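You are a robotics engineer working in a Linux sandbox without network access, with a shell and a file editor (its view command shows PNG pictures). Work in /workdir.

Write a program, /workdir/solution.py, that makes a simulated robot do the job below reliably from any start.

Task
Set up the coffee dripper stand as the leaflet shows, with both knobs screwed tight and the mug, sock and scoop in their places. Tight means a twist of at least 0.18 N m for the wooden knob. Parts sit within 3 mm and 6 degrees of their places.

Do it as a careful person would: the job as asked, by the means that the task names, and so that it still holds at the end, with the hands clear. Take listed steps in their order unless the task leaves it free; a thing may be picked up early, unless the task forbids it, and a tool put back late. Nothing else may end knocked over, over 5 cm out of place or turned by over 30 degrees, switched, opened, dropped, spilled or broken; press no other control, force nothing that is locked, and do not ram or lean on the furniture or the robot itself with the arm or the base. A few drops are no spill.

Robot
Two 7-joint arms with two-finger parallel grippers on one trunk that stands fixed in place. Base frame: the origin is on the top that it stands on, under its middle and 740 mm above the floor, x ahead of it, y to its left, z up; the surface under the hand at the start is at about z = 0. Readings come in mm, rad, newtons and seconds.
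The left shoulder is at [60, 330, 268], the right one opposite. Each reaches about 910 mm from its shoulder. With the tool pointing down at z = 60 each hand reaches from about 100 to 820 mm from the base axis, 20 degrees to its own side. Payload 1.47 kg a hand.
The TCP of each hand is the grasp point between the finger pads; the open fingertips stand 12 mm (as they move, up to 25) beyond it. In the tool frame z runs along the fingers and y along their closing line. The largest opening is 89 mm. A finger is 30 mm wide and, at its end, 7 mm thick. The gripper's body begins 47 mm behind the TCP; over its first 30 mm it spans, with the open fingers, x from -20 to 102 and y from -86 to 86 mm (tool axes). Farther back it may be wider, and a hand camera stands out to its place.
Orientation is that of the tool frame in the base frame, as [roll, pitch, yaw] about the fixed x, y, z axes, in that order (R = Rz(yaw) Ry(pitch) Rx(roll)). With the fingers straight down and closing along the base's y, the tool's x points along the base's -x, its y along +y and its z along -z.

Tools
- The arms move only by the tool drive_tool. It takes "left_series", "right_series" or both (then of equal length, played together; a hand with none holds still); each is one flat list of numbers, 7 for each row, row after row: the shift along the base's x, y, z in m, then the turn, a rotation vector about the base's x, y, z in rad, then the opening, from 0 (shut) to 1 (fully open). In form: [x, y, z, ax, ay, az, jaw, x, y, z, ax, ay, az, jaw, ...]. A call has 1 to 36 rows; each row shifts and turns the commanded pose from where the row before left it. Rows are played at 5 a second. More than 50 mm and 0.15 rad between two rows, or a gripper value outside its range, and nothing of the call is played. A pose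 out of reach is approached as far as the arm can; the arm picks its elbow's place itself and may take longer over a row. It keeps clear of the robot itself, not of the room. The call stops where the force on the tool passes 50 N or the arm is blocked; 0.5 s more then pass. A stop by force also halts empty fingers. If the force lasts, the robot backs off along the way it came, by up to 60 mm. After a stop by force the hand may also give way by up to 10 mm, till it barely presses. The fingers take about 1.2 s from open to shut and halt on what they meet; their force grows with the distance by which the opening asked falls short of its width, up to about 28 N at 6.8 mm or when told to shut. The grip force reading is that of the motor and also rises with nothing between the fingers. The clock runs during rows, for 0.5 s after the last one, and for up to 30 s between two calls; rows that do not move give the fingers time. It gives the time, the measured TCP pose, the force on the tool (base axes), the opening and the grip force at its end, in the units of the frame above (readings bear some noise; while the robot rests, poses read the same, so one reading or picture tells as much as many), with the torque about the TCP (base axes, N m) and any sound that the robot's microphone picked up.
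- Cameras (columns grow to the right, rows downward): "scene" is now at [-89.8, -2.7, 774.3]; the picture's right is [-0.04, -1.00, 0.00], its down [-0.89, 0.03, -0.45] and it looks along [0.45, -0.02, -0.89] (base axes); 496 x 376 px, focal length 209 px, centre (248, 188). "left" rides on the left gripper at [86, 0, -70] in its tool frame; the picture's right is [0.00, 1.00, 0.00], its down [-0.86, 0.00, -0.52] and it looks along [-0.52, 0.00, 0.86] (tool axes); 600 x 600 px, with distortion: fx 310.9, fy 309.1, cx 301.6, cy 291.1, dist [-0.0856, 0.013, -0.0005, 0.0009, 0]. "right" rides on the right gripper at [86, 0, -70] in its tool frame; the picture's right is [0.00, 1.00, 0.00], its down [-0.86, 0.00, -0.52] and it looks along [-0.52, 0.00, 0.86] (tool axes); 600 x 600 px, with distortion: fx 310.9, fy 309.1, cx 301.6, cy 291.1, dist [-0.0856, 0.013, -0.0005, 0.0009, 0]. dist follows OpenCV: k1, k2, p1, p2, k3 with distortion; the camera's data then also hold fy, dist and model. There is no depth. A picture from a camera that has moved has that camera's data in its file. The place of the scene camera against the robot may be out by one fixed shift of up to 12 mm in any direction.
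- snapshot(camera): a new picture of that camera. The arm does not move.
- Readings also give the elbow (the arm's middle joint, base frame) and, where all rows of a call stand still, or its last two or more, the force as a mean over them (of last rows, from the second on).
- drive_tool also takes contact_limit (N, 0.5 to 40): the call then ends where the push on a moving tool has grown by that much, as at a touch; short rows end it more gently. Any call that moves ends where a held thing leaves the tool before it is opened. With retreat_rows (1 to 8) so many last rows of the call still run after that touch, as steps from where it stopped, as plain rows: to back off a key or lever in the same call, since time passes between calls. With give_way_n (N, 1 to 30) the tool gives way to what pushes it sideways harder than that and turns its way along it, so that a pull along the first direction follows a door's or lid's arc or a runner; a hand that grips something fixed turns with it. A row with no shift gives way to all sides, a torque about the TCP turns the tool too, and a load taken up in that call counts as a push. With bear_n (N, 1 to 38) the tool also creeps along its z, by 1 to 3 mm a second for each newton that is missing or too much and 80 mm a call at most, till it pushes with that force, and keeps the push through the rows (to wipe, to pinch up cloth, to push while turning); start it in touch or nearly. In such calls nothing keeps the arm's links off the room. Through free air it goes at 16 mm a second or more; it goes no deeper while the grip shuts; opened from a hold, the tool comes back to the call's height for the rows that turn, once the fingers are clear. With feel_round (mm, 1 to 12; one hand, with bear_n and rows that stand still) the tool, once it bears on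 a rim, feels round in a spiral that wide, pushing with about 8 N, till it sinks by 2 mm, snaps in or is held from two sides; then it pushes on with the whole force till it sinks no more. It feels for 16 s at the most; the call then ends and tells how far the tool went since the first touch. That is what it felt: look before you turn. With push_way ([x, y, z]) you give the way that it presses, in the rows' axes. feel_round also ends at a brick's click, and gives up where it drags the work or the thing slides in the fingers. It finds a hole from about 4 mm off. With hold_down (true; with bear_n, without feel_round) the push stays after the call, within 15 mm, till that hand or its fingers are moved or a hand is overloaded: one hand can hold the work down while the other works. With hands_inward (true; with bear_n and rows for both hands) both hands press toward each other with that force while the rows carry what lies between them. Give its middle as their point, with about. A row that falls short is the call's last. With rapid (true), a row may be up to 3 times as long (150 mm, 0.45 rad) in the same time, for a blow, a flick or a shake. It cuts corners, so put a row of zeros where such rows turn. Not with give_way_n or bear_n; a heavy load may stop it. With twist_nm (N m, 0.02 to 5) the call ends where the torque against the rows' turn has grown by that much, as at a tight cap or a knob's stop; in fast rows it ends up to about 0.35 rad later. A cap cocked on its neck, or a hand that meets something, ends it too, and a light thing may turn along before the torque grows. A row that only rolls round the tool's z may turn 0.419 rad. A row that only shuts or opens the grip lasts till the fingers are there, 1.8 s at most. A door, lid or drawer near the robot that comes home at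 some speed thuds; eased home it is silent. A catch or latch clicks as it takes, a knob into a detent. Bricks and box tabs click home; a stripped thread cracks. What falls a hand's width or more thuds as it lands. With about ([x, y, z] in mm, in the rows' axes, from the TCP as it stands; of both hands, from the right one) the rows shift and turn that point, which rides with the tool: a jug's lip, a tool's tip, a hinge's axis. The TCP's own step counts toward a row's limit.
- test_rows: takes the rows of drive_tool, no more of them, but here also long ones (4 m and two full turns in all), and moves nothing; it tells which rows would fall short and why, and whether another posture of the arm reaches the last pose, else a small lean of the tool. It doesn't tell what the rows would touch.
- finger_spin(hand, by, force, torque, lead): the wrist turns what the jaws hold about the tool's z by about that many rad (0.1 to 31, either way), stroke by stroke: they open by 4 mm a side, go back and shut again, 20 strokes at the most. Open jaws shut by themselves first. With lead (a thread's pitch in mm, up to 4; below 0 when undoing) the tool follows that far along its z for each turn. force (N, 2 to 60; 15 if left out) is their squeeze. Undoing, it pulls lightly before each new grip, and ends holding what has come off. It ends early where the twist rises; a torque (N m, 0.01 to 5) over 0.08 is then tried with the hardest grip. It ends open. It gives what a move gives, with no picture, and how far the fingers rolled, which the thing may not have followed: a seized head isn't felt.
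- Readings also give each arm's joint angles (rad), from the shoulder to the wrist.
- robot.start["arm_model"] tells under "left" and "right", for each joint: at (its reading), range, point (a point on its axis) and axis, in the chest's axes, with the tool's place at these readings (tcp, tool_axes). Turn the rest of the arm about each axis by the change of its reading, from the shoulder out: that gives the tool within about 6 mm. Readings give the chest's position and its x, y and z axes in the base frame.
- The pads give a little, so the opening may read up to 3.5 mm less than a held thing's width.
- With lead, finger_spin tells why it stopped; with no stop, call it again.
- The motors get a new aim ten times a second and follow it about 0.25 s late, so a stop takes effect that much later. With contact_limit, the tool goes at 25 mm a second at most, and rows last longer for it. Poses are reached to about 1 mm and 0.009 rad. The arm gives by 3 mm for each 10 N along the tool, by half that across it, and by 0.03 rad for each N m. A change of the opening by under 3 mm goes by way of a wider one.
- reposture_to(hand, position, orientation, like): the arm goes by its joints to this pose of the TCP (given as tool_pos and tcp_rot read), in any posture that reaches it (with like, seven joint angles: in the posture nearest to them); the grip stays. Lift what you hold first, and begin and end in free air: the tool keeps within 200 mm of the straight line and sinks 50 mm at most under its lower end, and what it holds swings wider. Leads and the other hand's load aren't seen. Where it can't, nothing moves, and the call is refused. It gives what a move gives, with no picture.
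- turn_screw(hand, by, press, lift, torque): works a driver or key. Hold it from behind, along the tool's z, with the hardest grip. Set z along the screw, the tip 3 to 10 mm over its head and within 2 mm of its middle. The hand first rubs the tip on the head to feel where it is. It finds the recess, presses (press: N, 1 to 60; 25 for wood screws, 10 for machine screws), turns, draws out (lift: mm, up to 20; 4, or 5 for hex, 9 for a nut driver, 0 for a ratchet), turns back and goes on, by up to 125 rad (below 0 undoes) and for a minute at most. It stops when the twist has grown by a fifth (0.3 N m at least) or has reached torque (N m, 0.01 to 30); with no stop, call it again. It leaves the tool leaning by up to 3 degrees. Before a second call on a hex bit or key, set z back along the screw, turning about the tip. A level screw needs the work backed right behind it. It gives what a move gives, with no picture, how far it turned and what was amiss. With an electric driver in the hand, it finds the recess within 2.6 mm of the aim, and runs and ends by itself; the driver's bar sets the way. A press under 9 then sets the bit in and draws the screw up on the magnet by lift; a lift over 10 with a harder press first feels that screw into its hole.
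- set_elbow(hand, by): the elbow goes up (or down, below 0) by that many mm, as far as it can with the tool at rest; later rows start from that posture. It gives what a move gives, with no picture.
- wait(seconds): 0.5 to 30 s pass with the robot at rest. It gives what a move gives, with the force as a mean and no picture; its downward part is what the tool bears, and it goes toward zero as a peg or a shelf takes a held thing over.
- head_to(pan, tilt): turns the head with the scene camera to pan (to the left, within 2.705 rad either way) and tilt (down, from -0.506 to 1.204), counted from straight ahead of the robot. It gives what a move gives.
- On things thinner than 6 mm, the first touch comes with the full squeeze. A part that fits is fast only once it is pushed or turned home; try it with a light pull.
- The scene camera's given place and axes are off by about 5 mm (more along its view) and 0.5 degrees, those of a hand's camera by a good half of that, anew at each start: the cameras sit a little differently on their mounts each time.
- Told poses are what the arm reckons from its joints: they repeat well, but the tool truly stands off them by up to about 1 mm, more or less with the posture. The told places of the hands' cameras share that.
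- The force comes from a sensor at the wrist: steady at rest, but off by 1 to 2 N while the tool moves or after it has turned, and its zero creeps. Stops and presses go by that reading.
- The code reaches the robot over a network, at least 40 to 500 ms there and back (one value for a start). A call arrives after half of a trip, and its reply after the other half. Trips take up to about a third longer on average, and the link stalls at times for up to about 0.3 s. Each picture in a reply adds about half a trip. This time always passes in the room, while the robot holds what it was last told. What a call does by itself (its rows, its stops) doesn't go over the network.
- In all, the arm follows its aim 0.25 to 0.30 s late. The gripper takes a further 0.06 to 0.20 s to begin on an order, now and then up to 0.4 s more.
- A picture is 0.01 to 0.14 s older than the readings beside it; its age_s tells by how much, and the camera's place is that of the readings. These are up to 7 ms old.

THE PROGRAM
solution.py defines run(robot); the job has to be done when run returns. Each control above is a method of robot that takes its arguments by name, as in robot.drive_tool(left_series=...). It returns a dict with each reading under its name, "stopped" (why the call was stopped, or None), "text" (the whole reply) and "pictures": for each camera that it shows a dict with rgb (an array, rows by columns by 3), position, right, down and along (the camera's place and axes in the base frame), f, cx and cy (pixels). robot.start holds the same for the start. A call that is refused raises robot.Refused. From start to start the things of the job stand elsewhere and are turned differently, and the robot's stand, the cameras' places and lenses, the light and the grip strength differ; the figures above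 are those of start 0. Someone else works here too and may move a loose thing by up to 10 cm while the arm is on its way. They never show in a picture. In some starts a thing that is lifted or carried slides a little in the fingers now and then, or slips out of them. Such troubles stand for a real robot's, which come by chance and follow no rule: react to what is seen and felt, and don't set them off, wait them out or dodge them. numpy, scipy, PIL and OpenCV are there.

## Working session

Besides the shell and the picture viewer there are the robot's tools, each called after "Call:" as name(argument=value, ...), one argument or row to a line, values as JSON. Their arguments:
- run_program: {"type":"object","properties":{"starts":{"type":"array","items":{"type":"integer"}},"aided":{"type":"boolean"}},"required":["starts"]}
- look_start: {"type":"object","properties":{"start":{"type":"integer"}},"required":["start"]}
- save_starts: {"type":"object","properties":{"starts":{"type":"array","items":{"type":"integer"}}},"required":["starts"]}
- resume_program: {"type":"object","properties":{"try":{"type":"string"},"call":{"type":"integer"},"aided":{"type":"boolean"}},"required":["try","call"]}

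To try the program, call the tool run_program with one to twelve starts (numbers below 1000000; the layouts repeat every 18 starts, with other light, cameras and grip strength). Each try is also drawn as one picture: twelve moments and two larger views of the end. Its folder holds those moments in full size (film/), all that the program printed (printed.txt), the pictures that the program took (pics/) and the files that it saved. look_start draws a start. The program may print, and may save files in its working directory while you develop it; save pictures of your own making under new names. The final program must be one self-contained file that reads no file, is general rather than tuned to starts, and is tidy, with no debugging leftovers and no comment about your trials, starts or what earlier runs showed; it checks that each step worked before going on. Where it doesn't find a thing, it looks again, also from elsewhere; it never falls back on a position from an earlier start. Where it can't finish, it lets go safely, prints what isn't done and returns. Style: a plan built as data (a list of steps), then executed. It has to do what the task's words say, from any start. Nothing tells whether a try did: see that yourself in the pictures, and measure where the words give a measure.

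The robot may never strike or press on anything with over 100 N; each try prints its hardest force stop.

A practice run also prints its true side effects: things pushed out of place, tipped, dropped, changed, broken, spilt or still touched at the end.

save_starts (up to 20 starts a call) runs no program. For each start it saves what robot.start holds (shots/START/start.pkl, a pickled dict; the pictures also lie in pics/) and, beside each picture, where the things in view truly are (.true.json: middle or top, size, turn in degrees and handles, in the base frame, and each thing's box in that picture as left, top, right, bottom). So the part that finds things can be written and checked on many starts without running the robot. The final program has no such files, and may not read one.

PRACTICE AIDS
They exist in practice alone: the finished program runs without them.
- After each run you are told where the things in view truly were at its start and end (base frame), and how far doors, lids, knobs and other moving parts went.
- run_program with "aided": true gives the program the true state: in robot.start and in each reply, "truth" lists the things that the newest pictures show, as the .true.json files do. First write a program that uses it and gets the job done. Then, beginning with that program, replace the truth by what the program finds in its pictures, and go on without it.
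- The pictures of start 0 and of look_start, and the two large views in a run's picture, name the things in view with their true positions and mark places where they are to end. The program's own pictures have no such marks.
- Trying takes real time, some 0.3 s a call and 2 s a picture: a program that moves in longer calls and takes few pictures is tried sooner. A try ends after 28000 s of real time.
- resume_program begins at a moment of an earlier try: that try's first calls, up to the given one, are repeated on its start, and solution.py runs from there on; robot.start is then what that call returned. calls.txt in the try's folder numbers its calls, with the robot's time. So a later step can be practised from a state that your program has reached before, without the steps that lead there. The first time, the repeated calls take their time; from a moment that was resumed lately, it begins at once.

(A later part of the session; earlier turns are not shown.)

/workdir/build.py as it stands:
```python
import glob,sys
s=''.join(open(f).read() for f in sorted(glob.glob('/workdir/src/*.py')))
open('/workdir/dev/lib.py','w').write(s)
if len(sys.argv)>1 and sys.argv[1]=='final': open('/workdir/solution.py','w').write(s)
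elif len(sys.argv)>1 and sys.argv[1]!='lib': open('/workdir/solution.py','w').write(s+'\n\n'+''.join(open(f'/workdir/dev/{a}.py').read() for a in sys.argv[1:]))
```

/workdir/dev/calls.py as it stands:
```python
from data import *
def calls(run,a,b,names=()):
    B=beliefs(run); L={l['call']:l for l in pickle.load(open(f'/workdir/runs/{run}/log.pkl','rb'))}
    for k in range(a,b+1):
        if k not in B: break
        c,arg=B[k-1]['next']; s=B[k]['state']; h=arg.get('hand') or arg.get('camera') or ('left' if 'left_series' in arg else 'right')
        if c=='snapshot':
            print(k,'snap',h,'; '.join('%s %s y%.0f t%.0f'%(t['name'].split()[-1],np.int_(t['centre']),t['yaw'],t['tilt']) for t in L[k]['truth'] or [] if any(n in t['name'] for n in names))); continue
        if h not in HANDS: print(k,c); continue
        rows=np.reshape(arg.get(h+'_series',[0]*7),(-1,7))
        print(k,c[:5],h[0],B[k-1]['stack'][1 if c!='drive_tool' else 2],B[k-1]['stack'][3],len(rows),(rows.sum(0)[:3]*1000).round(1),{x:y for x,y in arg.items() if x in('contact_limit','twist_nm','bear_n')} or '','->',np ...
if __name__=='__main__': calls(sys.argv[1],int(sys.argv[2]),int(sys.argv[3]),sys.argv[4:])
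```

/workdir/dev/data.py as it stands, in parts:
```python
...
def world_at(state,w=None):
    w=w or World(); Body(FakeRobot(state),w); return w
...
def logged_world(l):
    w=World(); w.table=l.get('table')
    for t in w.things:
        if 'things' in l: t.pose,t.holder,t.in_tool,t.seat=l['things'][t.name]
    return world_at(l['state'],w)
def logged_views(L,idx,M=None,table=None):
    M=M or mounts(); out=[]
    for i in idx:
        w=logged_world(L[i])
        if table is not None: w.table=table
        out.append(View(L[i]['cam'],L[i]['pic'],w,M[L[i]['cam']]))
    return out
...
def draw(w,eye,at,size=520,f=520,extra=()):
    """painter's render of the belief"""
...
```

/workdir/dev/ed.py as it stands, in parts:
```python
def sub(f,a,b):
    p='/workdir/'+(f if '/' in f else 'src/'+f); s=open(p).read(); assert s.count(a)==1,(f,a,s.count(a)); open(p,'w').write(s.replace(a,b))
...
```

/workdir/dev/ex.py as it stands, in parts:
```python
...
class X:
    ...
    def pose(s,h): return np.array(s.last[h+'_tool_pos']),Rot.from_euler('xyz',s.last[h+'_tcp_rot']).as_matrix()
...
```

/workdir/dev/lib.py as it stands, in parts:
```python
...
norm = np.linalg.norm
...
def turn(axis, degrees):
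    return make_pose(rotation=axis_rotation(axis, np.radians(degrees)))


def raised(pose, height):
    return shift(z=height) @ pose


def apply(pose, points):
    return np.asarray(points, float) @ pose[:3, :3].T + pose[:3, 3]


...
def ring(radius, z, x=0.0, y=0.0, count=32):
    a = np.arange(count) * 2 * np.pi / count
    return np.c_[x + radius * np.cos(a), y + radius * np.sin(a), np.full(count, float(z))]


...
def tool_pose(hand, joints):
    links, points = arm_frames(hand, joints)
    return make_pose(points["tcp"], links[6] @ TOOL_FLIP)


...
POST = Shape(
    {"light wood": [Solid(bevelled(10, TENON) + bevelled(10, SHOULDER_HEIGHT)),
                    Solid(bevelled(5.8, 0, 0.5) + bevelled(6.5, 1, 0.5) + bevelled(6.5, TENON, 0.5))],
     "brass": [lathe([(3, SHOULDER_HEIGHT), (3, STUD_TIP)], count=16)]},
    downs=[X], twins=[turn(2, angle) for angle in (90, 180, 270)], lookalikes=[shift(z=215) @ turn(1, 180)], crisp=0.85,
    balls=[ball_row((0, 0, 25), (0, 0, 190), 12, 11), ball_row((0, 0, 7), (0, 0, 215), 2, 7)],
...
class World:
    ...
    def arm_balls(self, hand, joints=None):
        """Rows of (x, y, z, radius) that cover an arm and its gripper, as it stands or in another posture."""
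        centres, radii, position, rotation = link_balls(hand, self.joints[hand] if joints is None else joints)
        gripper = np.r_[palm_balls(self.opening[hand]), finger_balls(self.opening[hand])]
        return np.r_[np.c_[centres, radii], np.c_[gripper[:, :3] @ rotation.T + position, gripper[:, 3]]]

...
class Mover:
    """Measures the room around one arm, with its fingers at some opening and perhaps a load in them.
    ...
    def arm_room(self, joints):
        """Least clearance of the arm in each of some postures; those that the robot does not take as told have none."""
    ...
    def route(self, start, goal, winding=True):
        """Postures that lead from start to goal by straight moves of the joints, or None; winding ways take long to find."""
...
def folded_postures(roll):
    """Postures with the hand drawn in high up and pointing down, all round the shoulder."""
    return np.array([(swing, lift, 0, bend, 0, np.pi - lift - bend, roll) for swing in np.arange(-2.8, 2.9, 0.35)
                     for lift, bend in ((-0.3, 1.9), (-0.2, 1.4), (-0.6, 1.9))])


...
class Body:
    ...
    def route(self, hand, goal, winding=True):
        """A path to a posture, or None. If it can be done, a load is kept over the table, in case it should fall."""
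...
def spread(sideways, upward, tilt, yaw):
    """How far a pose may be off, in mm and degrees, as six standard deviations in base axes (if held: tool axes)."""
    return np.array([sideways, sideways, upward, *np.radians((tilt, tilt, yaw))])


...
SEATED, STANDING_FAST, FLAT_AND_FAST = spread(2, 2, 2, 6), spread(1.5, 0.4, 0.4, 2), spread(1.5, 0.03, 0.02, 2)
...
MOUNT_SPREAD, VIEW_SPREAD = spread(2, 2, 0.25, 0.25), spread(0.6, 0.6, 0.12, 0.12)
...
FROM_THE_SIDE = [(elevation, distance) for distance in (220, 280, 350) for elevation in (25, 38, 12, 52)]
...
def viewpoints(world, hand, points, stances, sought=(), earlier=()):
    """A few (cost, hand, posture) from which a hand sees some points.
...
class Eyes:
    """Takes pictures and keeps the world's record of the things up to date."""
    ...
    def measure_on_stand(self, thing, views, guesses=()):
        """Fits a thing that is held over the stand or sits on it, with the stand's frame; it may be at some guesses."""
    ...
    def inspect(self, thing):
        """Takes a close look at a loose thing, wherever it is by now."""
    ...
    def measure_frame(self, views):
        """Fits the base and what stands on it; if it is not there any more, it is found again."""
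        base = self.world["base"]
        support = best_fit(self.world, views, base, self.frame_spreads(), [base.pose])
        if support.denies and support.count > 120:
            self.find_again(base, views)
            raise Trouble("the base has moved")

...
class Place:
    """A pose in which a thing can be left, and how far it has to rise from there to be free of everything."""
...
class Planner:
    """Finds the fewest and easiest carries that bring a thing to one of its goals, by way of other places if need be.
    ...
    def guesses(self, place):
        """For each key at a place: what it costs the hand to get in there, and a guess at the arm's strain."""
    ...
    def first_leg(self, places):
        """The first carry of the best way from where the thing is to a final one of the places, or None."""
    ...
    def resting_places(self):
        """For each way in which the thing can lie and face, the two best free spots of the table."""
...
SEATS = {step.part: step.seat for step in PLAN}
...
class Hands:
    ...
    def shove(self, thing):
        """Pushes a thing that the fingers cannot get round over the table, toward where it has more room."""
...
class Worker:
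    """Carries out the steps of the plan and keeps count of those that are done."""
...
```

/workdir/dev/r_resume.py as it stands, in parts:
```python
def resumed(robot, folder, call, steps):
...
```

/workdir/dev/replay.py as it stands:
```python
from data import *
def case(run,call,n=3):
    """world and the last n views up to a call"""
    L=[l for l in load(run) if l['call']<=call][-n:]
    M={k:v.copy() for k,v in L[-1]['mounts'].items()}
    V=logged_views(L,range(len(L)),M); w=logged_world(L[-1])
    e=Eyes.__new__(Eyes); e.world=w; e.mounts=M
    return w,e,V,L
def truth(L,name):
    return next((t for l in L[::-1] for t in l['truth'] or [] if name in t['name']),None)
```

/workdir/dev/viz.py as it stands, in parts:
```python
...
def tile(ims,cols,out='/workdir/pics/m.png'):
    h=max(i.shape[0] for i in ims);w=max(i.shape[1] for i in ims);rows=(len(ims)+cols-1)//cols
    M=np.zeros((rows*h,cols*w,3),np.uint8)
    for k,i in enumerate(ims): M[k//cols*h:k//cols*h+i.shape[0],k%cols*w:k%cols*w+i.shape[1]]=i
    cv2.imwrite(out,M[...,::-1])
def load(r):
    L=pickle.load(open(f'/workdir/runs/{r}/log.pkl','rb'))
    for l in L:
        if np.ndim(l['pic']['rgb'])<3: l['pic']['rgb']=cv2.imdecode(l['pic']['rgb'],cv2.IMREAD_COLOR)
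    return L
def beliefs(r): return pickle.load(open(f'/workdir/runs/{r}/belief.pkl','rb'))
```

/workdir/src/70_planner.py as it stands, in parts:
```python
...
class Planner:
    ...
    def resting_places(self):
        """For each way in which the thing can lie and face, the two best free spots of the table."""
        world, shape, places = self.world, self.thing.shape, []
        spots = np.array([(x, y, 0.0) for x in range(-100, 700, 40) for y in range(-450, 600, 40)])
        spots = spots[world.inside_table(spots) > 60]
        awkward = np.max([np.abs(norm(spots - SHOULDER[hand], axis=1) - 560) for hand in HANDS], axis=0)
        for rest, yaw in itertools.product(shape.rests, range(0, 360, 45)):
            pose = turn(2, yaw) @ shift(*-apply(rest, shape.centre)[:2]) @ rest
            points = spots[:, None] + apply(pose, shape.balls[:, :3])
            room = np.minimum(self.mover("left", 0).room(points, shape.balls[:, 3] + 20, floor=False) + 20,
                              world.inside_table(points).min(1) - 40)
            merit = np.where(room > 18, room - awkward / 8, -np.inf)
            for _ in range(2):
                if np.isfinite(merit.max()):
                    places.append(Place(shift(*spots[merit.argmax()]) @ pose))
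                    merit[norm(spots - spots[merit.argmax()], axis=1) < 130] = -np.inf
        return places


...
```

```bash
cd /workdir; cut -c1-150 runs/028_start172/trace.txt | awk '/touch/{n++; if(n%5!=1) next} {print}' | head -70
```

```text
 118  256 == left post into its socket
 120  260    loose post A 1 0.59/180 belief [241.2 -89.8  10. ] 60/90 true [249.0, -97.0, 27.0] 143/101
 124  270    FIND AGAIN post A
 124  270    loose post A 3 0.41/448 belief [253.6 -86.4  10. ] 57/90 true [249.0, -97.0, 27.0] 143/101
 124  270    loose post A 3 0.80/700 belief [250.7 -95.2  26.5] -107/101 true [249.0, -97.0, 27.0] 143/101
 124  270   leg post A ('left', True, np.float64(4.1)) cpu 0
 127  277    still post A True belief [249.  -96.2  26.6] -107/101 true [249.0, -97.0, 27.0] 143/101
 131  283    still post A True belief [249.1 -95.8  26.6] -107/101 true [249.0, -97.0, 27.0] 143/101
 132  285    grip left 20.1 20
 138  295    on stand post A 1 0.77/264 [  1.9  45.9   0.7 -90. ] belief [319.6  10.8 164. ] -104/1 true [319.0, 10.0, 162.0] -14/1
 138  295    on stand post A 1 0.86/259 [  2.6  49.3   1.1 -89.8] belief [319.8  10.8 167.5] -104/1 true [319.0, 10.0, 162.0] -14/1
 145  322     touch True [ 0.3  0.  19.8]
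 171  354     touch True [ 0.4  1.1 19.3]
 198  390     touch True [ 0.3 -2.2 19.2]
 231  439     touch True [-2.4 -0.1 19.2]
 250  465    lower False [ 1.8 -0.2 19.3]
 251  467   TROUBLE the post A did not go in
 251  467 == left post into its socket
 251  467   leg post A ('left', True, np.float64(6.4)) cpu 0
 253  468    on stand post A 1 0.86/266 [  4.8  44.9   1.8 -89.6] belief [320.6  11.1 163.1] -104/2 true [320.0, 10.0, 159.0] -14/1
 261  495     touch True [-1.1  1.1 19.2]
 282  520     touch True [ 0.9 -0.4 19. ]
 301  542     touch True [ 1.8  1.2 19.4]
 325  570     touch True [-1.4 -2.6 19. ]
 336  584    lower False [ 2.2  0.1 19.2]
 337  585   TROUBLE the post A did not go in
 337  585 == left post into its socket
 337  585   leg post A ('left', True, np.float64(9.4)) cpu 0
 339  586    on stand post A 1 0.81/277 [  2.   42.3   1.3 -90.3] belief [320.8  12.6 160.4] -105/1 true [320.0, 11.0, 159.0] -15/1
 339  586    on stand post A 1 0.82/280 [  1.8  42.2   1.3 -90.4] belief [320.8  12.6 160.3] -105/1 true [320.0, 11.0, 159.0] -15/1
 352  615     touch True [ 0.3 -1.5 16.5]
 383  655     touch True [-1.6  1.6 16.8]
 407  685     touch True [ 2.2 -0.7 17. ]
 434  719     touch True [ 0.4  2.1 16.6]
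 438  723    lower False [ 2.4 -0.  18.7]
 439  725   TROUBLE the post A did not go in
 439  725 == left post into its socket
 439  725    PUT AWAY post A
 444  736    loose post A 1 0.17/95 belief [322.6  12.2 111.1] -104/0 true [320.0, 11.0, 159.0] -15/1
 444  736    FIND AGAIN post A
 444  736    loose post A 1 0.68/161 belief [ 309.  -125.5   10. ] 85/90 true [309.0, -127.0, 23.0] -7/98
 446  741    loose post A 1 0.64/171 belief [ 296.2 -125.1   10. ] 87/90 true [309.0, -127.0, 23.0] -7/98
 450  751    FIND AGAIN post A
 450  751    loose post A 3 0.38/544 belief [ 309.5 -123.    10. ] -97/90 true [309.0, -127.0, 23.0] -7/98
 450  751    loose post A 3 0.81/707 belief [ 310.2 -125.2   23.8] 116/98 true [309.0, -127.0, 23.0] -7/98
 450  751   leg post A ('left', True, np.float64(4.5)) cpu 0
 453  758    still post A True belief [ 308.9 -126.3   23.8] 116/98 true [309.0, -127.0, 23.0] -7/98
 459  766    still post A True belief [ 308.9 -126.8   23.8] 116/98 true [309.0, -127.0, 23.0] -7/98
 460  768    grip left 20.1 20
 474  794    on stand post A 3 0.94/622 [  5.5  44.8   0.2 -91.4] belief [320.3  11.3 162.9] -104/0 true [319.0, 12.0, 162.0] -14/0
 482  804    on stand post A 2 0.96/425 [  0.2  -0.2   0.5 -90. ] belief [320.3   5.6 118. ] -103/1 true [320.0, 6.0, 118.0] -13/1
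 482  804    lower True [ 0.7 -0.5  0.1]
 486  810    on stand post A 2 0.96/511 [  0.3  -0.3   0.1 -90. ] belief [319.2   6.1 117.9] -103/0 true [319.0, 7.0, 118.0] -13/0
 486  810   checked post A True [  0.   0.   0. -90.]
 486  810 == review
 492  823    on stand mug 3 0.74/199 [ 3.1 -0.   0.   4.8] belief [382.7 -18.1  51.2] -127/0 true [380.0, -18.0, 51.0] -127/0
 496  833    on stand mug 2 0.82/316 [ 2.6 -0.   0.   4.6] belief [380.  -16.1  51.1] -127/0 true [380.0, -18.0, 51.0] -127/0
 496  833   checked mug False [0.  0.  0.  4.6]
 496  833    on stand post A 3 0.98/422 [  0.2  -0.6   0.2 -90. ] belief [320.2   5.8 117.6] -103/0 true [319.0, 7.0, 118.0] -13/0
 496  833   checked post A True [  0.   0.   0. -90.]
 496  833 == mug into the recess
 496  833    adjust mug [0.  4.6]
 499  840    still mug True belief [378.7 -17.2  51.2] -127/0 true [380.0, -18.0, 51.0] -127/0
 511  859    on stand mug 2 0.64/329 [1.6 0.  0.  1. ] belief [379.7 -13.9  51.2] -131/0 true [379.0, -17.0, 51.0] -131/0
 511  859   checked mug True [0. 0. 0. 1.]
 511  859 == right post into its socket
 513  865    loose post B 1 0.98/182 belief [196.2 -18.2  10. ] -41/90 true [196.0, -19.0, 10.0] 49/90
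 513  865   leg post B ('left', True, np.float64(5.0)) cpu 0
 518  876    still post B True belief [197.2 -18.4  10. ] -41/90 true [196.0, -19.0, 10.0] 49/90
 521  880    still post B True belief [197.  -18.5  10. ] -41/90 true [196.0, -19.0, 10.0] 49/90
```

```bash
cd /workdir/dev; export OMP_NUM_THREADS=1 OPENBLAS_NUM_THREADS=1; python3 calls.py 028_start172 119 139 | cut -c1-150;  python3 calls.py 028_start172 438 444 | cut -c1-150; grep -n "def beliefs" -A12 data.py; grep -n "def draw" -A3 *.py | head; sed -n 210,290p ../src/40_world.py
```

```text
119 repos l <genexpr> travel 1 [0 0 0]  -> [256.  -89.4 171.5] o 0.0 F [-1.8 -1.7 -0.8] 
120 snap left 
121 repos l <genexpr> travel 1 [0 0 0]  -> [ 202.8 -115.4  160.1] o 0.0 F [-0.8 -0.5 -0.4] 
122 snap left 
123 repos l <genexpr> travel 1 [0 0 0]  -> [ 269.1 -116.8  165.9] o 0.0 F [-0.1 -0.4  0.1] 
124 snap left 
125 repos l <genexpr> travel 1 [0 0 0]  -> [ 244.7 -110.5   96.1] o 0.0 F [-0.8 -0.9 -0.4] 
126 drive l fingers_round __enter__ 2 [0. 0. 0.]  -> [ 245.2 -111.4   96.4] o 39.9 F [-0.8 -0.9 -0.5] 
127 snap left 
128 drive l new fingers_round 1 [ -0.9   2.2 -15. ]  -> [ 243.9 -108.3   81. ] o 39.9 F [-1.  -1.1 -0.4] 
129 drive l fingers_round __enter__ 3 [ 0.4 -0.9  0.4]  -> [ 244.1 -109.7   81.5] o 39.9 F [-0.8 -0.9 -0.4] 
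130 drive l new fingers_round 3 [  2.7   8.6 -39.2] {'contact_limit': 4.0} -> [ 246.7 -101.    42. ] o 39.9 F [0.1 0.2 0. ] 
131 snap left 
132 drive l grip new 2 [0. 0. 0.]  -> [ 246.9 -101.    42. ] o 20.1 F [-0.1 -0.2  0.2] 
133 drive l new pick 3 [ 0.  0. 25.]  -> [ 247.2 -101.2   67.5] o 20.1 F [ 0.1 -0.3 -0.8] 
134 repos l <genexpr> travel 1 [0 0 0]  -> [ 246.9 -101.1  137.4] o 20.1 F [ 0.2 -0.1 -0.4] 
135 repos l <genexpr> travel 1 [0 0 0]  -> [279.1 -49.9 125.5] o 20.1 F [-0.6 -0.2 -0.8] 
136 repos l <genexpr> travel 1 [0 0 0]  -> [312.1 -12.9 156.6] o 20.1 F [-0.3 -0.4 -1. ] 
137 repos l <genexpr> travel 1 [0 0 0]  -> [315.7  -5.  165.9] o 20.1 F [ 0.6 -0.8 -1.5] 
138 snap left 
139 drive l new fit_in 1 [ 0.4  0.1 -4.6]  -> [316.2  -4.9 161.4] o 20.1 F [ 1.  -0.8 -1.3] 
438 drive l new lower 1 [0.1 0.  2.2]  -> [318.3  -4.  136.5] o 20.1 F [ 0.1  0.2 -0.4] 
439 drive l new fit_in 4 [ 0.   0.  26.3]  -> [318.5  -3.7 163.6] o 20.1 F [ 0.   0.1 -0.5] 
440 drive l new land 17 [  0.    0.  -67.9] {'contact_limit': 4.0} -> [318.2  -4.4 134.7] o 20.1 F [0.  0.4 0.9] STOP
441 drive l let_go land 2 [0. 0. 0.]  -> [318.2  -4.4 134.7] o 38.0 F [-0.2  0.2  0.1] 
442 drive l new let_go 6 [-13.8 -53.1  -3.6]  -> [304.4 -57.5 131.3] o 38.0 F [ 0.   0.2 -0.1] 
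443 repos l <genexpr> travel 1 [0 0 0]  -> [304.5 -86.7 222.7] o 38.0 F [-0.9  0.2  0.4] 
444 snap left 
data.py:98:def draw(w,eye,at,size=520,f=520,extra=()):
data.py-99-    """painter's render of the belief"""
data.py-100-    eye=np.array(eye,float); z=unit(np.array(at,float)-eye); x=unit(np.cross(z,Z if abs(z[2])<.98 else X)); y=np.cross(z,x)
data.py-101-    def pr(P): d=P-eye; return np.c_[d@x,d@y]/np.maximum(d@z,1)[:,None]*f+size/2
--
ovl.py:4:def draw(pic,st,scale=1):
ovl.py-5-    im=cv2.resize(pic['rgb'],None,fx=scale,fy=scale).copy()
ovl.py-6-    for h in HANDS:
ovl.py-7-        q=np.array(st[h+'_joint angles'])
        def advance(a, b):
            """b if the move from a to b is free, or else a posture short of what is in the way."""
            line = np.linspace(a, b, int(np.abs(b - a) @ JOINT_LEVER / 25) + 2)
            for first in range(0, len(line), 24):
                samples = line[first:first + 24]
                allowed = (ends_room - 1 + 0.03 * np.abs(samples - ends[:, None]) @ JOINT_LEVER).min(0)
                blocked = self.arm_room(samples) < np.minimum(allowed, 0)
                if blocked.any():
                    return line[int(0.7 * (first + blocked.argmax()))]
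            return b

        def is_free(a, b):
            return advance(a, b) is b

        if is_free(start, goal):
            return [start, goal]
        for height in (70, 150):
            lifts = [follow(self.hand, end, [raised(tool_pose(self.hand, end), height)]) for end in ends]
            path = [start, *(lift[-1] for lift in lifts if lift is not None), goal]
            if all(map(is_free, path, path[1:])):
                return shortened(path, is_free)
        path = grow_trees(start, goal, advance) if winding else None
        return path and shortened(path, is_free)


def length(path):
    """The effort of a path of postures; a move across the table comes to about 1."""
    return (np.abs(np.diff(path, axis=0)) @ JOINT_LEVER).sum() / 2500


def folded_postures(roll):
    """Postures with the hand drawn in high up and pointing down, all round the shoulder."""
    return np.array([(swing, lift, 0, bend, 0, np.pi - lift - bend, roll) for swing in np.arange(-2.8, 2.9, 0.35)
                     for lift, bend in ((-0.3, 1.9), (-0.2, 1.4), (-0.6, 1.9))])


def grow_trees(start, goal, advance, rounds=250):
    """Joins two postures by growing a random tree from each toward the other."""
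    random = np.random.default_rng(1)
    trees, hubs = [[[start]], [[goal]]], folded_postures((start[6] + goal[6]) / 2)

    def grow(tree, target):
        branch = min(tree, key=lambda branch: np.abs(branch[-1] - target) @ JOINT_LEVER)
        node = advance(branch[-1], target)
        if (node != branch[-1]).any():
            tree.append(branch + [node])
        return branch + [node]

    for count in range(rounds):
        target = start + random.random() * (goal - start)
        if count % 3 == 0:
            target = hubs[np.argmin(np.abs(hubs[:, 0] - target[0]) + random.random(len(hubs)))]
        target = target + random.normal(0, (0.3 + count / 200) * (0.3 if count % 3 == 0 else 1), 7)
        branch = grow(trees[count % 2], np.clip(target, JOINT_LOW + 0.15, JOINT_HIGH - 0.15))
        facing = grow(trees[1 - count % 2], branch[-1])
        if facing[-1] is branch[-1]:
            path = branch + facing[-2::-1]
            return path[::-1] if count % 2 else path
    return None


def shortened(path, is_free):
    """Drops the corners of a path that are not needed and draws the others in."""
    for pull in (1.0, 0.6, 0.3, 1.0):
        index = 1
        while index < len(path) - 1:
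            before, corner, after = path[index - 1:index + 2]
            if pull == 1.0 and is_free(before, after):
                path = path[:index] + path[index + 1:]
                continue
            drawn = corner + pull * ((before + after) / 2 - corner)
            if pull < 1.0 and is_free(before, drawn) and is_free(drawn, after):
                path = path[:index] + [drawn] + path[index + 1:]
            index += 1
    return path
```

```bash
cd /workdir/dev; export OMP_NUM_THREADS=1 OPENBLAS_NUM_THREADS=1; cat > /tmp/v3.py <<'E'
import sys,time; sys.path.insert(0,'/workdir/dev')
from replay import *
w,e,V,L=case('028_start172',138,1); t=w['post A']; t.width=20
point=apply(w['base'].pose@SEATS['post A'],(0,0,15))
nearest = sorted(apply(t.pose, t.shape.dots[:60]), key=lambda dot: norm(dot - point))
points = np.r_[point + ring(14, 2, count=6), nearest[:12:2]]
print(w.joints['right'],w.tool['right'][:3,3])
m=Mover(w,'right',w.opening['right'],slack=14); print('room now',m.arm_room(w.joints['right'][None]))
vp=viewpoints(w,'right',points,FROM_THE_SIDE,[t],V); print(len(vp))
for c,h,j in vp: print(round(c,1),tool_pose(h,j)[:3,3].round(),j.round(1),m.route(w.joints[h],j,True) is not None)
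c=w['base'].centre; tile([draw(w,c+(0,0,1300),c,500,500),draw(w,c+(900,-300,600),c,500,500)],2)
w,e,V,L=case('028_start172',339,1); t=w['post A']; t.width=20
p=Planner(w,t); R=p.resting_places(); print(len(R),[r.pose[:2,3].round() for r in R[:4]])
for r in R[:16]:
    sq,st=p.guesses(r); print(sq[0].round(1),st[0].round(1),end='; ')
print(t.in_tool.round(2))
E
python3 /tmp/v3.py
```

```text
[-2.67 -0.21 -0.09  1.41 -0.02  1.94 -1.96] [-278.6 -451.6  514.8]
room now [40.]
12
1.5 [145.  98.  89.] [ 2.7  1.3 -1.1  1.7 -0.1  1.5  1.4] False
1.2 [432. -60. 104.] [0.2 0.7 0.1 1.8 0.8 1.6 2.3] False
1.9 [ 368. -164.  132.] [ 0.7  0.2 -0.8  2.4  1.1  1.6 -0.4] False
1.6 [ 434. -100.  170.] [0.  0.4 0.1 1.9 0.7 1.5 1.6] False
1.6 [ 405. -223.  147.] [ 0.1  0.3 -0.3  2.2  0.9  1.6  1.3] False
1.6 [ 445. -120.  132.] [ 0.4  0.6 -0.5  1.8  1.   1.8  1.3] False
1.6 [ 459. -107.  129.] [ 0.4  0.7 -0.4  1.7  0.9  1.9  2.2] False
2.2 [ 423. -170.  216.] [ 1.3  0.3 -1.4  2.1  0.9  1.7  0.6] False
2.2 [ 388. -199.  199.] [ 1.  -0.3 -1.1  2.4  0.7  1.3 -0. ] False
1.7 [ 425. -229.  103.] [-0.2  0.6 -0.   2.   0.8  1.7  2. ] False
2.3 [ 382. -225.  159.] [ 0.8  0.2 -1.1  2.4  1.   1.6 -1.3] False
2.9 [426.   1. 144.] [-3.  -1.1 -2.4  1.  -0.   2.  -0.2] False
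16 [array([229., 150.]), array([ 69., 150.]), array([ 62., 112.]), array([222.,  72.])]
inf 1.2; inf 1.1; inf 1.1; inf 1.2; inf 1.1; inf inf; inf 1.2; inf inf; inf 1.3; inf 1.1; inf 1.1; inf 1.2; inf 1.1; inf inf; inf 1.2; inf 1.6; [[   0.05   -0.01    1.   -109.15]
 [   0.      1.      0.01   -0.71]
 [  -1.      0.      0.05   11.19]
 [   0.      0.      0.      1.  ]]
```

View /workdir/pics/m.png

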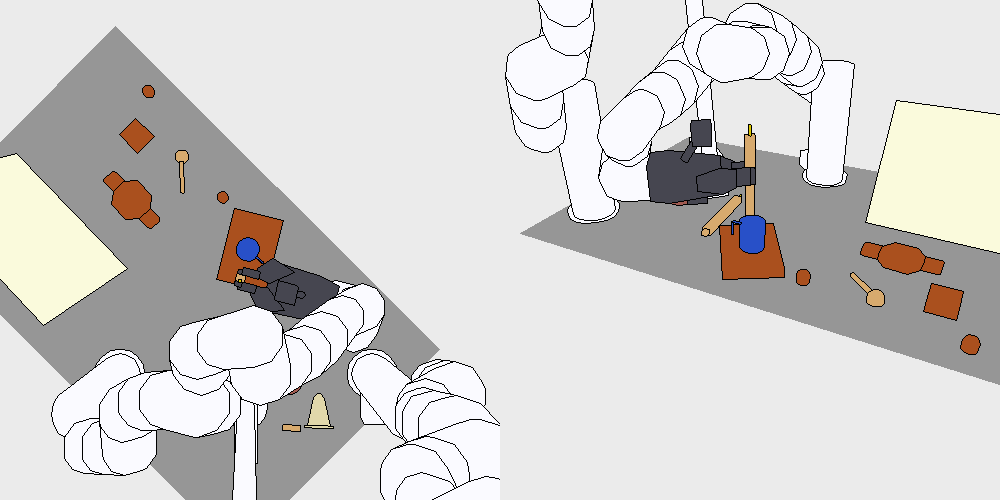

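```bash
cd /workdir/dev; export OMP_NUM_THREADS=1 OPENBLAS_NUM_THREADS=1; cat > /tmp/v3.py <<'E'
import sys,time; sys.path.insert(0,'/workdir/dev')
from replay import *
w,e,V,L=case('028_start172',138,1); t=w['post A']; t.width=20
m=Mover(w,'right',w.opening['right'],slack=14)
H=folded_postures(0.); print(np.c_[H[::3,0],m.arm_room(H).reshape(-1,3)].round(1))
g=np.array([0.2,0.7,0.1,1.8,0.8,1.6,2.3]); 
for h in H[24:30]: print(m.arm_room(np.linspace(h,g,14)).round())
print(w.arm_balls('left')[:22].round())
print(w.arm_balls('right',H[25])[:22].round())
E
python3 /tmp/v3.py
```

```text
[[  -2.8   40.    40.    40. ]
 [  -2.4   40.    40.    40. ]
 [  -2.1   40.    40.    33.4]
 [  -1.7   16.5   14.2    9. ]
 [  -1.4   -9.4  -11.1   -5.6]
 [  -1.   -24.2  -24.6  -22.6]
 [  -0.7  -20.9  -19.8  -23.6]
 [  -0.3   -1.3    0.8   -6.7]
 [   0.    26.7   29.    20.3]
 [   0.4   40.    40.    40. ]
 [   0.7    3.9   40.    35.2]
 [   1.1  -66.    33.5  -17.6]
 [   1.4  -58.9   21.   -17.9]
 [   1.8  -32.3  -37.1  -14.9]
 [   2.1  -82.9 -139.1  -55.2]
 [   2.5  -30.4  -57.8    4.2]
 [   2.8   29.7   24.1   40. ]]
[ 27.  30.  33.  36.  39.  40.  40.  40.  38.  25.   7.  -8.  -9. -15.]
[ 29.  32.  35.  38.  40.  40.  40.  40.  35.  29.  24.   1.  -6. -15.]
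[ 20.  24.  27.  31.  34.  38.  40.  40.  40.  35.  14.  -7. -15. -15.]
[ 40.  40.  40.  40.  40.  40.  40.  26.   9.  -7. -20. -25. -12. -15.]
[ 40.  40.  40.  40.  40.  40.  40.  40.  40.  29.   7. -14.  -9. -15.]
[ 40.  40.  40.  40.  35.  30.  37.  21.   9.  16.  -4. -20. -17. -15.]
[[ -28.  327.  254.   52.]
 [ -15.  279.  288.   52.]
 [  -1.  227.  324.   52.]
 [  66.  230.  334.   52.]
 [  99.  186.  369.   50.]
 [ 112.  138.  402.   50.]
 [ 112.   84.  420.   56.]
 [  98.   59.  389.   50.]
 [ 170.   79.  389.   50.]
 [ 199.   86.  389.   50.]
 [ 215.   37.  396.   46.]
 [ 228.  -17.  401.   52.]
 [ 159.  -30.  405.   52.]
 [ 172.  -76.  365.   50.]
 [ 183. -117.  330.   50.]
 [ 209. -153.  314.   50.]
 [ 248. -198.  300.   42.]
 [ 264. -247.  260.   46.]
 [ 216. -234.  230.   48.]
 [ 251. -256.  165.   48.]
 [ 264. -207.  165.   48.]
 [ 275. -165.  165.   46.]]
[[  65. -244.  243.   52.]
 [  53. -244.  302.   52.]
 [  40. -244.  366.   52.]
 [  37. -310.  384.   52.]
 [  24. -330.  444.   50.]
 [  12. -330.  503.   50.]
 [  16. -315.  558.   56.]
 [  53. -295.  565.   50.]
 [  53. -370.  565.   50.]
 [  53. -400.  566.   50.]
 [  72. -402.  614.   46.]
 [  95. -400.  665.   52.]
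 [  89. -330.  662.   52.]
 [ 147. -330.  684.   50.]
 [ 198. -330.  704.   50.]
 [ 237. -350.  720.   50.]
 [ 284. -385.  738.   42.]
 [ 344. -388.  762.   46.]
 [ 344. -330.  762.   48.]
 [ 420. -330.  774.   48.]
 [ 420. -330.  724.   48.]
 [ 420. -330.  680.   46.]]
```

```bash
cd /workdir/dev; export OMP_NUM_THREADS=1 OPENBLAS_NUM_THREADS=1; sed -n '250,256p' ../runs/028_start172/calls.txt;  grep -n "^43[89]\|^44[01]" ../runs/028_start172/calls.txt; cat > /tmp/v3.py <<'E'
import sys,time; sys.path.insert(0,'/workdir/dev')
from replay import *
B=beliefs('028_start172'); b=B[439]
w=logged_world(b); t=w['post A']; t.width=20
p=Planner(w,t); R=p.resting_places()
for h in (0,12,25):
    leg=p.first_leg([Place(raised(r.pose,h),final=True) for r in R]); print(h,leg and (leg.end.pose[:3,3].round(),leg.cost,leg.end.final))
    print([p.guesses(Place(raised(r.pose,h)))[0][0] for r in R])
r=R[0]; T=raised(r.pose,12)@p.grasps[0].pose; print(T.round(2)); print(POST.rests[0].round(2))
E
python3 /tmp/v3.py
```

```text
250 465.2 s drive_tool
251 466.7 s drive_tool
252 468.3 s reposture_to
253 468.6 s snapshot
254 486.6 s drive_tool
255 487.7 s drive_tool
256 489.1 s drive_tool
438:438 723.4 s drive_tool
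439:439 725.0 s drive_tool
440:440 729.2 s drive_tool
441:441 730.8 s drive_tool
0 None
[np.float64(inf), np.float64(inf), np.float64(inf), np.float64(inf), np.float64(inf), np.float64(inf), np.float64(inf), np.float64(inf), np.float64(inf), np.float64(inf), np.float64(inf), np.float64(inf), np.float64(inf), np.float64(inf), np.float64(inf), np.float64(inf)]
12 None
[np.float64(inf), np.float64(inf), np.float64(inf), np.float64(inf), np.float64(inf), np.float64(inf), np.float64(inf), np.float64(inf), np.float64(inf), np.float64(inf), np.float64(inf), np.float64(inf), np.float64(inf), np.float64(inf), np.float64(inf), np.float64(inf)]
25 None
[np.float64(inf), np.float64(inf), np.float64(inf), np.float64(inf), np.float64(inf), np.float64(inf), np.float64(inf), np.float64(inf), np.float64(inf), np.float64(inf), np.float64(inf), np.float64(inf), np.float64(inf), np.float64(inf), np.float64(inf), np.float64(inf)]
[[  1.     0.01   0.07 339.59]
 [ -0.01   1.     0.   150.03]
 [ -0.07  -0.     1.     5.64]
 [  0.     0.     0.     1.  ]]
[[ 0.  0.  1.  0.]
 [ 0.  1.  0.  0.]
 [-1.  0.  0. 10.]
 [ 0.  0.  0.  1.]]
```

```bash
cd /workdir; grep -n "twins" src/* | cut -c1-140; for f in runs/02[346]_*/trace.txt; do awk '/grip/{g=1} /leg /{g=1} /on stand/&&g{n=$6; if($6=="A"||$6=="B")n=$7; print $5,n; g=0}' $f; done | sort | uniq -c;  for f in runs/02[346]_*/trace.txt; do awk '/ leg /{p=$4; n=0} /touch/{n++} / lower /{print p,n,$4; n=0}' $f; done | python3 -c "
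import sys,collections
d=collections.defaultdict(list)
for l in sys.stdin: p,n,r=l.split(); d[p].append(int(n)*(1 if r=='True' else -1))
for p in d: print(p,sorted(collections.Counter(d[p]).items()))"
```

```text
src/30_parts.py:32:    downs or stood at one of the heights, and may fall on those in falls. twins are the poses in which it is the same,
src/30_parts.py:36:    def __init__(self, pieces, holes=(), downs=(-Z,), heights=(), falls=(), twins=(), lookalikes=(), spins=False,
src/30_parts.py:41:        self.twins, self.lookalikes = [np.eye(4), *twins], list(lookalikes)
src/30_parts.py:153:    downs=[X], twins=[turn(2, angle) for angle in (90, 180, 270)], lookalikes=[shift(z=215) @ turn(1, 180)], crisp=0.85,
src/30_parts.py:164:    twins=[turn(2, 180)], crisp=0.72,
src/80_work.py:383:        twins = [turn(2, yaw) for yaw in range(0, 360, 30)] if thing.shape.spins else thing.shape.twins
src/80_work.py:384:        places = [Place(goal @ twin, final=True) for twin in twins]
      2 knob 1
      1 knob 2
     52 knob 3
      2 mug 2
     31 mug 3
      4 post 1
      8 post 2
     79 post 3
      1 scoop 1
     38 scoop 3
      1 sock 1
     28 sock 3
      2 top 1
      1 top 2
     38 top 3
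mug [(1, 32)]
post [(-19, 18), (-9, 5), (1, 31), (2, 10), (3, 10), (4, 5), (5, 1), (6, 2), (12, 1)]
top [(-19, 5), (1, 26), (3, 1)]
knob [(-1, 1), (1, 52), (3, 1), (7, 1)]
sock [(1, 27)]
scoop [(-9, 2), (-7, 2), (-1, 2), (1, 27)]
```

```bash
cd /workdir; cat > /tmp/e7.py <<'E'
import sys; sys.path.insert(0,'/workdir/dev')
from ed import *
W='80_work.py'; N='70_planner.py'; P='30_parts.py'
sub(P,"        self.twins, self.lookalikes = [np.eye(4), *twins], list(lookalikes)\n","        self.twins = [turn(2, yaw) for yaw in range(0, 360, 30)] if spins else [np.eye(4), *twins]\n        self.lookalikes = list(lookalikes)\n")
sub(W,'''        twins = [turn(2, yaw) for yaw in range(0, 360, 30)] if thing.shape.spins else thing.shape.twins
        places = [Place(goal @ twin, final=True) for twin in twins]
''','''        places = [Place(goal @ twin, final=True) for twin in thing.shape.twins]
''')
sub(N,'''        for rest, yaw in itertools.product(shape.rests, range(0, 360, 45)):
''','''        up = -self.thing.in_tool[2, :3] if self.thing.holder else self.thing.pose[2, :3]
        rests = [max((rest @ twin for twin in shape.twins), key=lambda pose: round(pose[2, :3] @ up, 2)) for rest in shape.rests]
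        for rest, yaw in itertools.product(rests, range(0, 360, 45)):
''')
E
python3 /tmp/e7.py; python3 build.py lib; export OMP_NUM_THREADS=1 OPENBLAS_NUM_THREADS=1; python3 /tmp/v3.py | grep -v inf | head -4; sed -n '70,97p' dev/data.py
cat > /tmp/c1.py <<'E'
import sys,time; sys.path.insert(0,'/workdir/dev')
from replay import *
out=[]
for f in sorted(glob.glob('/workdir/runs/02[346]_*/trace.txt')):
    run=f.split('/')[3]; L=None; cur=None
    for line in open(f):
        x=line.split()
        if x[2]=='leg': cur=None
        if x[2:5]==['on','stand','post'] and x[6]=='3' and cur is None: cur=(int(x[0]),'post '+x[5])
        if x[2]=='lower' and x[3]=='True' and cur:
            if L is None: L=load(run)
            ls=[l for l in L if l['call']<=cur[0]][-3:]; end=[l for l in L if l['call']<=int(x[0])][-1]
            if ls[0]['things'][cur[1]][1]: out.append((run,cur[1],ls,end['state'],end['things']))
            cur=None
pickle.dump(out,open('/tmp/posts.pkl','wb')); print(len(out))
E
python3 /tmp/c1.py
```

```text
0 (array([142., -52.,  10.]), np.float64(3.671322797973823), True)
[np.float64(0.0), np.float64(0.0), np.float64(0.0), np.float64(0.0), np.float64(0.0), np.float64(0.0), np.float64(0.0), np.float64(0.0), np.float64(0.0), np.float64(0.0), np.float64(0.0), np.float64(0.0), np.float64(0.0), np.float64(0.0), np.float64(0.0), np.float64(0.0)]
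12 (array([142., -52.,  22.]), np.float64(3.521417093250342), True)
[np.float64(0.0), np.float64(0.0), np.float64(0.0), np.float64(0.0), np.float64(0.0), np.float64(0.0), np.float64(0.0), np.float64(0.0), np.float64(0.0), np.float64(0.0), np.float64(0.0), np.float64(0.0), np.float64(0.0), np.float64(0.0), np.float64(0.0), np.float64(0.0)]
    for i in idx:
        w=logged_world(L[i])
        if table is not None: w.table=table
        out.append(View(L[i]['cam'],L[i]['pic'],w,M[L[i]['cam']]))
    return out
class Mock:
    class Refused(Exception): pass
    def __init__(s,state,verbose=False):
        s.q={h:np.array(state[h+'_joint angles']) for h in HANDS}; s.o={h:state[h+'_opening'] for h in HANDS}; s.v=verbose; s.hops=[]; s.clock=0.; s.width={h:0. for h in HANDS}
        s.start=s.reply()
    def reply(s):
        r={'stopped':None,'text':'','clock':s.clock}
        for h in HANDS:
            P=tool_pose(h,s.q[h]); r[h+'_tool_pos']=P[:3,3].tolist(); r[h+'_tcp_rot']=roll_pitch_yaw(P); r[h+'_joint angles']=s.q[h].tolist(); r[h+'_opening']=s.o[h]; r[h+'_force']=[0,0,0]; r[h+'_torque']=[0,0,0]
        return r
    def reposture_to(s,hand,position,orientation,like):
        if s.v: print('   hop',hand,s.q[hand],'->',np.array(like),np.round(position))
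        s.hops.append((hand,s.q[hand],np.array(like),s.q[OTHER[hand]])); s.clock+=1.2+np.abs(s.q[hand]-like).max(); s.q[hand]=np.array(like); return s.reply()
    def drive_tool(s,**k):
        for h in HANDS:
            if h+'_series' in k:
                rows=np.reshape(k[h+'_series'],(-1,7)); P=tool_pose(h,s.q[h]); Ps=[]
                for r in rows: P=make_pose(P[:3,3]+r[:3]*1000,Rotation.from_rotvec(r[3:6]).as_matrix()@P[:3,:3]); Ps.append(P)
                q=follow(h,s.q[h],Ps+[P])
                assert q is not None,'cannot follow'
                s.q[h]=q[-1]; s.o[h]=max(rows[-1,6]*FULL_OPENING,s.width[h]); s.clock+=.2*len(rows)+.8
        return s.reply()
    def head_to(s,**k): return s.reply()
56
```

```bash
cd /workdir; export OMP_NUM_THREADS=1 OPENBLAS_NUM_THREADS=1; cat > /tmp/c2.py <<'E'
import sys,time; sys.path.insert(0,'/workdir/dev')
from replay import *
import lib
C=pickle.load(open('/tmp/posts.pkl','rb'))
def evaluate(label,**over):
    old={k:getattr(lib,k) for k in over}
    for k,v in over.items(): setattr(lib,k,v)
    E=[]
    for run,name,ls,state,things in C:
        M={k:v.copy() for k,v in ls[-1]['mounts'].items()}; V=logged_views(ls,range(3),M); w=logged_world(ls[-1]); t=w[name]
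        e=Eyes.__new__(Eyes); e.world=w; h=t.holder
        e.measure_frame(V); s=e.measure_on_stand(t,V)
        final=world_at(state).tool[h]@t.in_tool
        seats=[w['base'].pose@SEATS[n] for n in('post A','post B')]; seat=min(seats,key=lambda s:norm(s[:3,3]-final[:3,3]))
        E.append(final[:3,3]-seat[:3,3])
    E=np.array(E); d=norm(E[:,:2],axis=1)
    print(label,'xy rms %.2f med %.2f p90 %.2f max %.2f; z mean %.2f sd %.2f'%(np.sqrt((d**2).mean()),np.median(d),np.percentile(d,90),d.max(),E[:,2].mean(),E[:,2].std()),flush=True)
    for k,v in old.items(): setattr(lib,k,v)
if sys.argv[1]=='a':
    evaluate('now')
    evaluate('z0.7',FLAT_AND_FAST=spread(1.5,0.7,0.02,2))
    evaluate('z2',FLAT_AND_FAST=spread(2,2,0.02,2))
else:
    evaluate('z2 t.3',FLAT_AND_FAST=spread(2,2,0.3,2))
    evaluate('view1.2',VIEW_SPREAD=spread(1.2,1.2,0.2,0.2))
    evaluate('view.3 z2',VIEW_SPREAD=spread(.3,.3,0.07,0.07),FLAT_AND_FAST=spread(2,2,0.02,2))
E
(python3 /tmp/c2.py a > /tmp/o1.txt 2>&1 &); python3 /tmp/c2.py b; sleep 15; cat /tmp/o1.txt
```

```text
z2 t.3 xy rms 1.40 med 1.09 p90 2.17 max 3.37; z mean -0.20 sd 0.78
view1.2 xy rms 1.62 med 1.30 p90 2.38 max 4.29; z mean 0.13 sd 0.72
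view.3 z2 xy rms 1.56 med 1.06 p90 2.42 max 4.42; z mean -0.09 sd 0.98
now xy rms 1.62 med 1.19 p90 2.49 max 4.22; z mean 0.31 sd 0.61
z0.7 xy rms 1.55 med 1.25 p90 2.35 max 4.36; z mean 0.03 sd 0.82
z2 xy rms 1.54 med 1.20 p90 2.36 max 4.32; z mean -0.05 sd 0.89
```

```bash
cd /workdir; cat > dev/r_case.py <<'E'
old_carry_out = Worker.carry_out
def carry_out(self, step):
    self.world.shaken = False
    for name in ('post A', 'knob A', 'top'):
        t = self.world[name]; self.eyes.inspect(t); self.hands.shove(t); self.eyes.inspect(t)
    old_carry_out(self, step)
Worker.carry_out = carry_out
def run(robot): resumed(robot, '026_start176', 167, ['post A'])
E
python3 build.py logged r_full r_resume r_case
```

```text
(no output)
```

Call:
resume_program(
  try="026_start176",
  call=167,
  aided=true,
)

```text
start 176: the program ran to its end; ended at 473 s after 102 calls; force stops 0; side effects: none; picture: runs/029_start176/film.png
truly, at the start (base frame, mm): dripper base middle [186.0, 206.0, 11.0], turned 119.0 degrees; dripper post middle [292.0, 62.0, 10.0], turned 132.0 degrees; dripper post middle [287.0, -32.0, 10.0], turned 141.0 degrees; dripper top middle [-112.0, 349.0, 7.0], turned -32.0 degrees; enamel mug middle [527.0, -57.0, 33.0], turned 155.0 degrees; cotton coffee sock middle [246.0, -205.0, 60.0], turned 124.0 degrees; coffee scoop middle [3.0, 526.0, 9.0], turned -100.0 degrees; wooden knob middle [-74.0, 208.0, 13.0], turned -40.0 degrees; wooden knob middle [-5.0, 209.0, 13.0], turned 52.0 degrees; clay beaker middle [222.0, -221.0, 46.0], turned 132.0 degrees
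truly, at the end (base frame, mm): dripper base middle [241.0, 200.0, 11.0], turned 119.0 degrees; dripper post middle [204.0, 257.0, 118.0], turned 119.0 degrees; dripper post middle [270.0, 139.0, 118.0], turned 119.0 degrees; dripper top middle [-105.0, 361.0, 7.0], turned -33.0 degrees; enamel mug middle [249.0, 199.0, 51.0], turned 1.0 degrees; cotton coffee sock middle [246.0, -205.0, 60.0], turned 124.0 degrees; coffee scoop middle [3.0, 526.0, 9.0], turned -100.0 degrees; wooden knob middle [-130.0, 199.0, 13.0], turned -11.0 degrees; wooden knob middle [-5.0, 209.0, 13.0], turned 52.0 degrees; clay beaker middle [222.0, -221.0, 46.0], turned 132.0 degrees
VERDICT mug [1 1 0] t0 y1; post A [0 1 0] t0; post B [0 0 0] t0; top [-342  163 -207] t0; knob A [-275   71 -220] t0; knob B [-209  -48 -220] t0; sock [ -16 -417 -129] t0 y5; scoop [-244  245  -52] t86 y141
```

```bash
cd /workdir; cut -c1-150 runs/029_start176/trace.txt | head -24; cd dev; python3 calls.py 029_start176 170 225 | grep -v "repos\|snap" | cut -c1-170
```

```text
 169  302    loose post A 1 0.98/205 belief [284.9 -32.3  10. ] 81/90 true [287.0, -32.0, 10.0] 141/90
 169  302    SHOVE post A
 175  313    still post A True belief [286.  -31.7  10. ] 81/90 true [287.0, -32.0, 10.0] 141/90
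 180  319    still post A True belief [286.3 -31.8  10. ] 81/90 true [287.0, -32.0, 10.0] 141/90
 185  329    loose post A 1 0.00/0 belief [286.3 -31.8  10. ] 81/90 true [287.0, -32.0, 10.0] 141/90
 185  329    FIND AGAIN post A
 185  329    loose post A 1 1.00/194 belief [354.3 -66.3  10. ] -103/90 true [355.0, -67.0, 10.0] 172/90
 189  339    loose post A 1 0.97/171 belief [353.2 -68.2  10. ] 108/90 true [355.0, -67.0, 10.0] 172/90
 193  349    loose knob A 1 0.68/84 belief [-75.5 208.5  12.5] -0/0 true [-74.0, 208.0, 13.0] -40/0
 193  349    SHOVE knob A
 201  365    still knob A True belief [-74.5 206.1  12.5] 0/0 true [-74.0, 208.0, 13.0] -40/0
 206  371    still knob A True belief [-74.1 205.7  12.5] 0/0 true [-74.0, 208.0, 13.0] -40/0
 211  380    loose knob A 1 0.65/82 belief [-130.4  197.5   12.5] 0/0 true [-130.0, 199.0, 13.0] -11/0
 213  383    loose knob A 1 0.88/82 belief [-128.8  200.4   12.5] 0/0 true [-130.0, 199.0, 13.0] -11/0
 216  387    loose top 1 0.84/294 belief [-112.3  349.2    7. ] -32/0 true [-112.0, 349.0, 7.0] -32/0
 216  387    SHOVE top
 219  393    still top True belief [-112.5  348.8    7. ] -32/0 true [-112.0, 349.0, 7.0] -32/0
 223  398    still top True belief [-112.4  349.     7. ] -32/0 true [-112.0, 349.0, 7.0] -32/0
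 229  407    loose top 1 0.87/295 belief [-105.8  359.1    7. ] -33/0 true [-105.0, 361.0, 7.0] -33/0
 229  407 == left post into its socket
 234  415    loose post A 1 0.97/234 belief [354.2 -68.5  10. ] 106/90 true [355.0, -67.0, 10.0] 172/90
 234  415   leg post A ('left', True, np.float64(4.4)) cpu 0
 240  430    still post A True belief [355.5 -67.9  10. ] 106/90 true [355.0, -67.0, 10.0] 172/90
 243  434    still post A True belief [355.9 -67.9  10. ] 106/90 true [355.0, -67.0, 10.0] 172/90
170 drive l take_stance fingers_round 2 [0. 0. 0.]  -> [411.6  17.6 115.7] o 0.0 F [ 0.3 -0.4 -1.6] 
176 drive l new fingers_round 1 [  2.7   1.1 -15. ]  -> [254.9 -15.3  67.4] o 0.0 F [ 0.2 -0.1 -4.1] 
177 drive l fingers_round __enter__ 3 [ 0.4 -0.1  1.3]  -> [255.9 -15.2  69.6] o 0.0 F [ 0.5  0.2 -3.3] 
178 drive l fingers_round __enter__ 3 [-0.6 -0.2 -0.9]  -> [255.6 -15.2  68.6] o 0.0 F [ 0.7  0.5 -3.4] 
179 drive l new fingers_round 3 [ -0.3  -0.2 -39.9] {'contact_limit': 4.0} -> [254.5 -15.9  28.9] o 0.0 F [ 0.  -0.1  0. ] 
181 drive l new shove 16 [ 71.7 -61.3  -0. ] {'contact_limit': 12.0} -> [326.9 -77.6  28.6] o 0.0 F [-0.2  0.2 -0.2] 
182 drive l new shove 1 [-7.1  6.2  0. ]  -> [320.7 -70.2  28.1] o 0.0 F [-0.5  0.4 -0.1] 
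183 drive l new let_go 6 [ 0.1 -0.  55. ]  -> [320.1 -70.6  84.3] o 0.0 F [-0.3 -0.2 -0.1] 
194 drive r take_stance fingers_round 2 [0. 0. 0.]  -> [ 444.2 -329.8  384.1] o 0.0 F [-2.1 -0.8 -2.1] 
202 drive r new fingers_round 1 [  1.1  -2.2 -14.6]  -> [-37.1 211.9  69.3] o 0.0 F [0.9 0.2 1. ] 
203 drive r fingers_round __enter__ 3 [ 0.6  0.1 -0.6]  -> [-35.6 212.4  68.7] o 0.0 F [0.8 0.6 1.1] 
204 drive r fingers_round __enter__ 3 [-0.9 -0.4  0. ]  -> [-36.8 211.5  68.7] o 0.0 F [1.1 0.7 1.1] 
205 drive r new fingers_round 3 [  0.3   0.5 -40. ] {'contact_limit': 4.0} -> [-36.8 212.2  28.3] o 0.0 F [-0.1 -0.2  0.1] 
207 drive r new shove 13 [-72.6   5.1  -0. ] {'contact_limit': 12.0} -> [-108.8  216.9   28.5] o 0.0 F [ 0.2 -0.1  0. ] 
208 drive r new shove 1 [ 7.3 -0.5  0. ]  -> [-101.8  216.8   28.2] o 0.0 F [-0.1 -0.1 -0.3] 
209 drive r new let_go 6 [-0.2 -0.4 55. ]  -> [-101.5  216.4   83.9] o 0.0 F [ 0.1  0.1 -0.2] 
220 drive r new fingers_round 1 [ -0.1   0.1 -15.2]  -> [-150.   291.    68.8] o 0.0 F [-2.  -1.2 -2.6] 
221 drive r fingers_round __enter__ 3 [ 0.4 -0.9 -0.1]  -> [-149.   289.8   68.5] o 0.0 F [-2.1 -1.1 -2.5] 
222 drive r new fingers_round 3 [ -0.6   0.3 -39.8] {'contact_limit': 4.0} -> [-149.6  289.6   28.2] o 0.0 F [0.  0.  0.1] 
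224 drive r new shove 5 [12.6 20.4  0. ] {'contact_limit': 12.0} -> [-136.6  310.1   29.2] o 0.0 F [-0.1 -0.3 -0.3] 
225 drive r new shove 1 [-1.3 -2.  -0. ]  -> [-137.9  307.9   28.9] o 0.0 F [ 0.   0.1 -0.1] 
```

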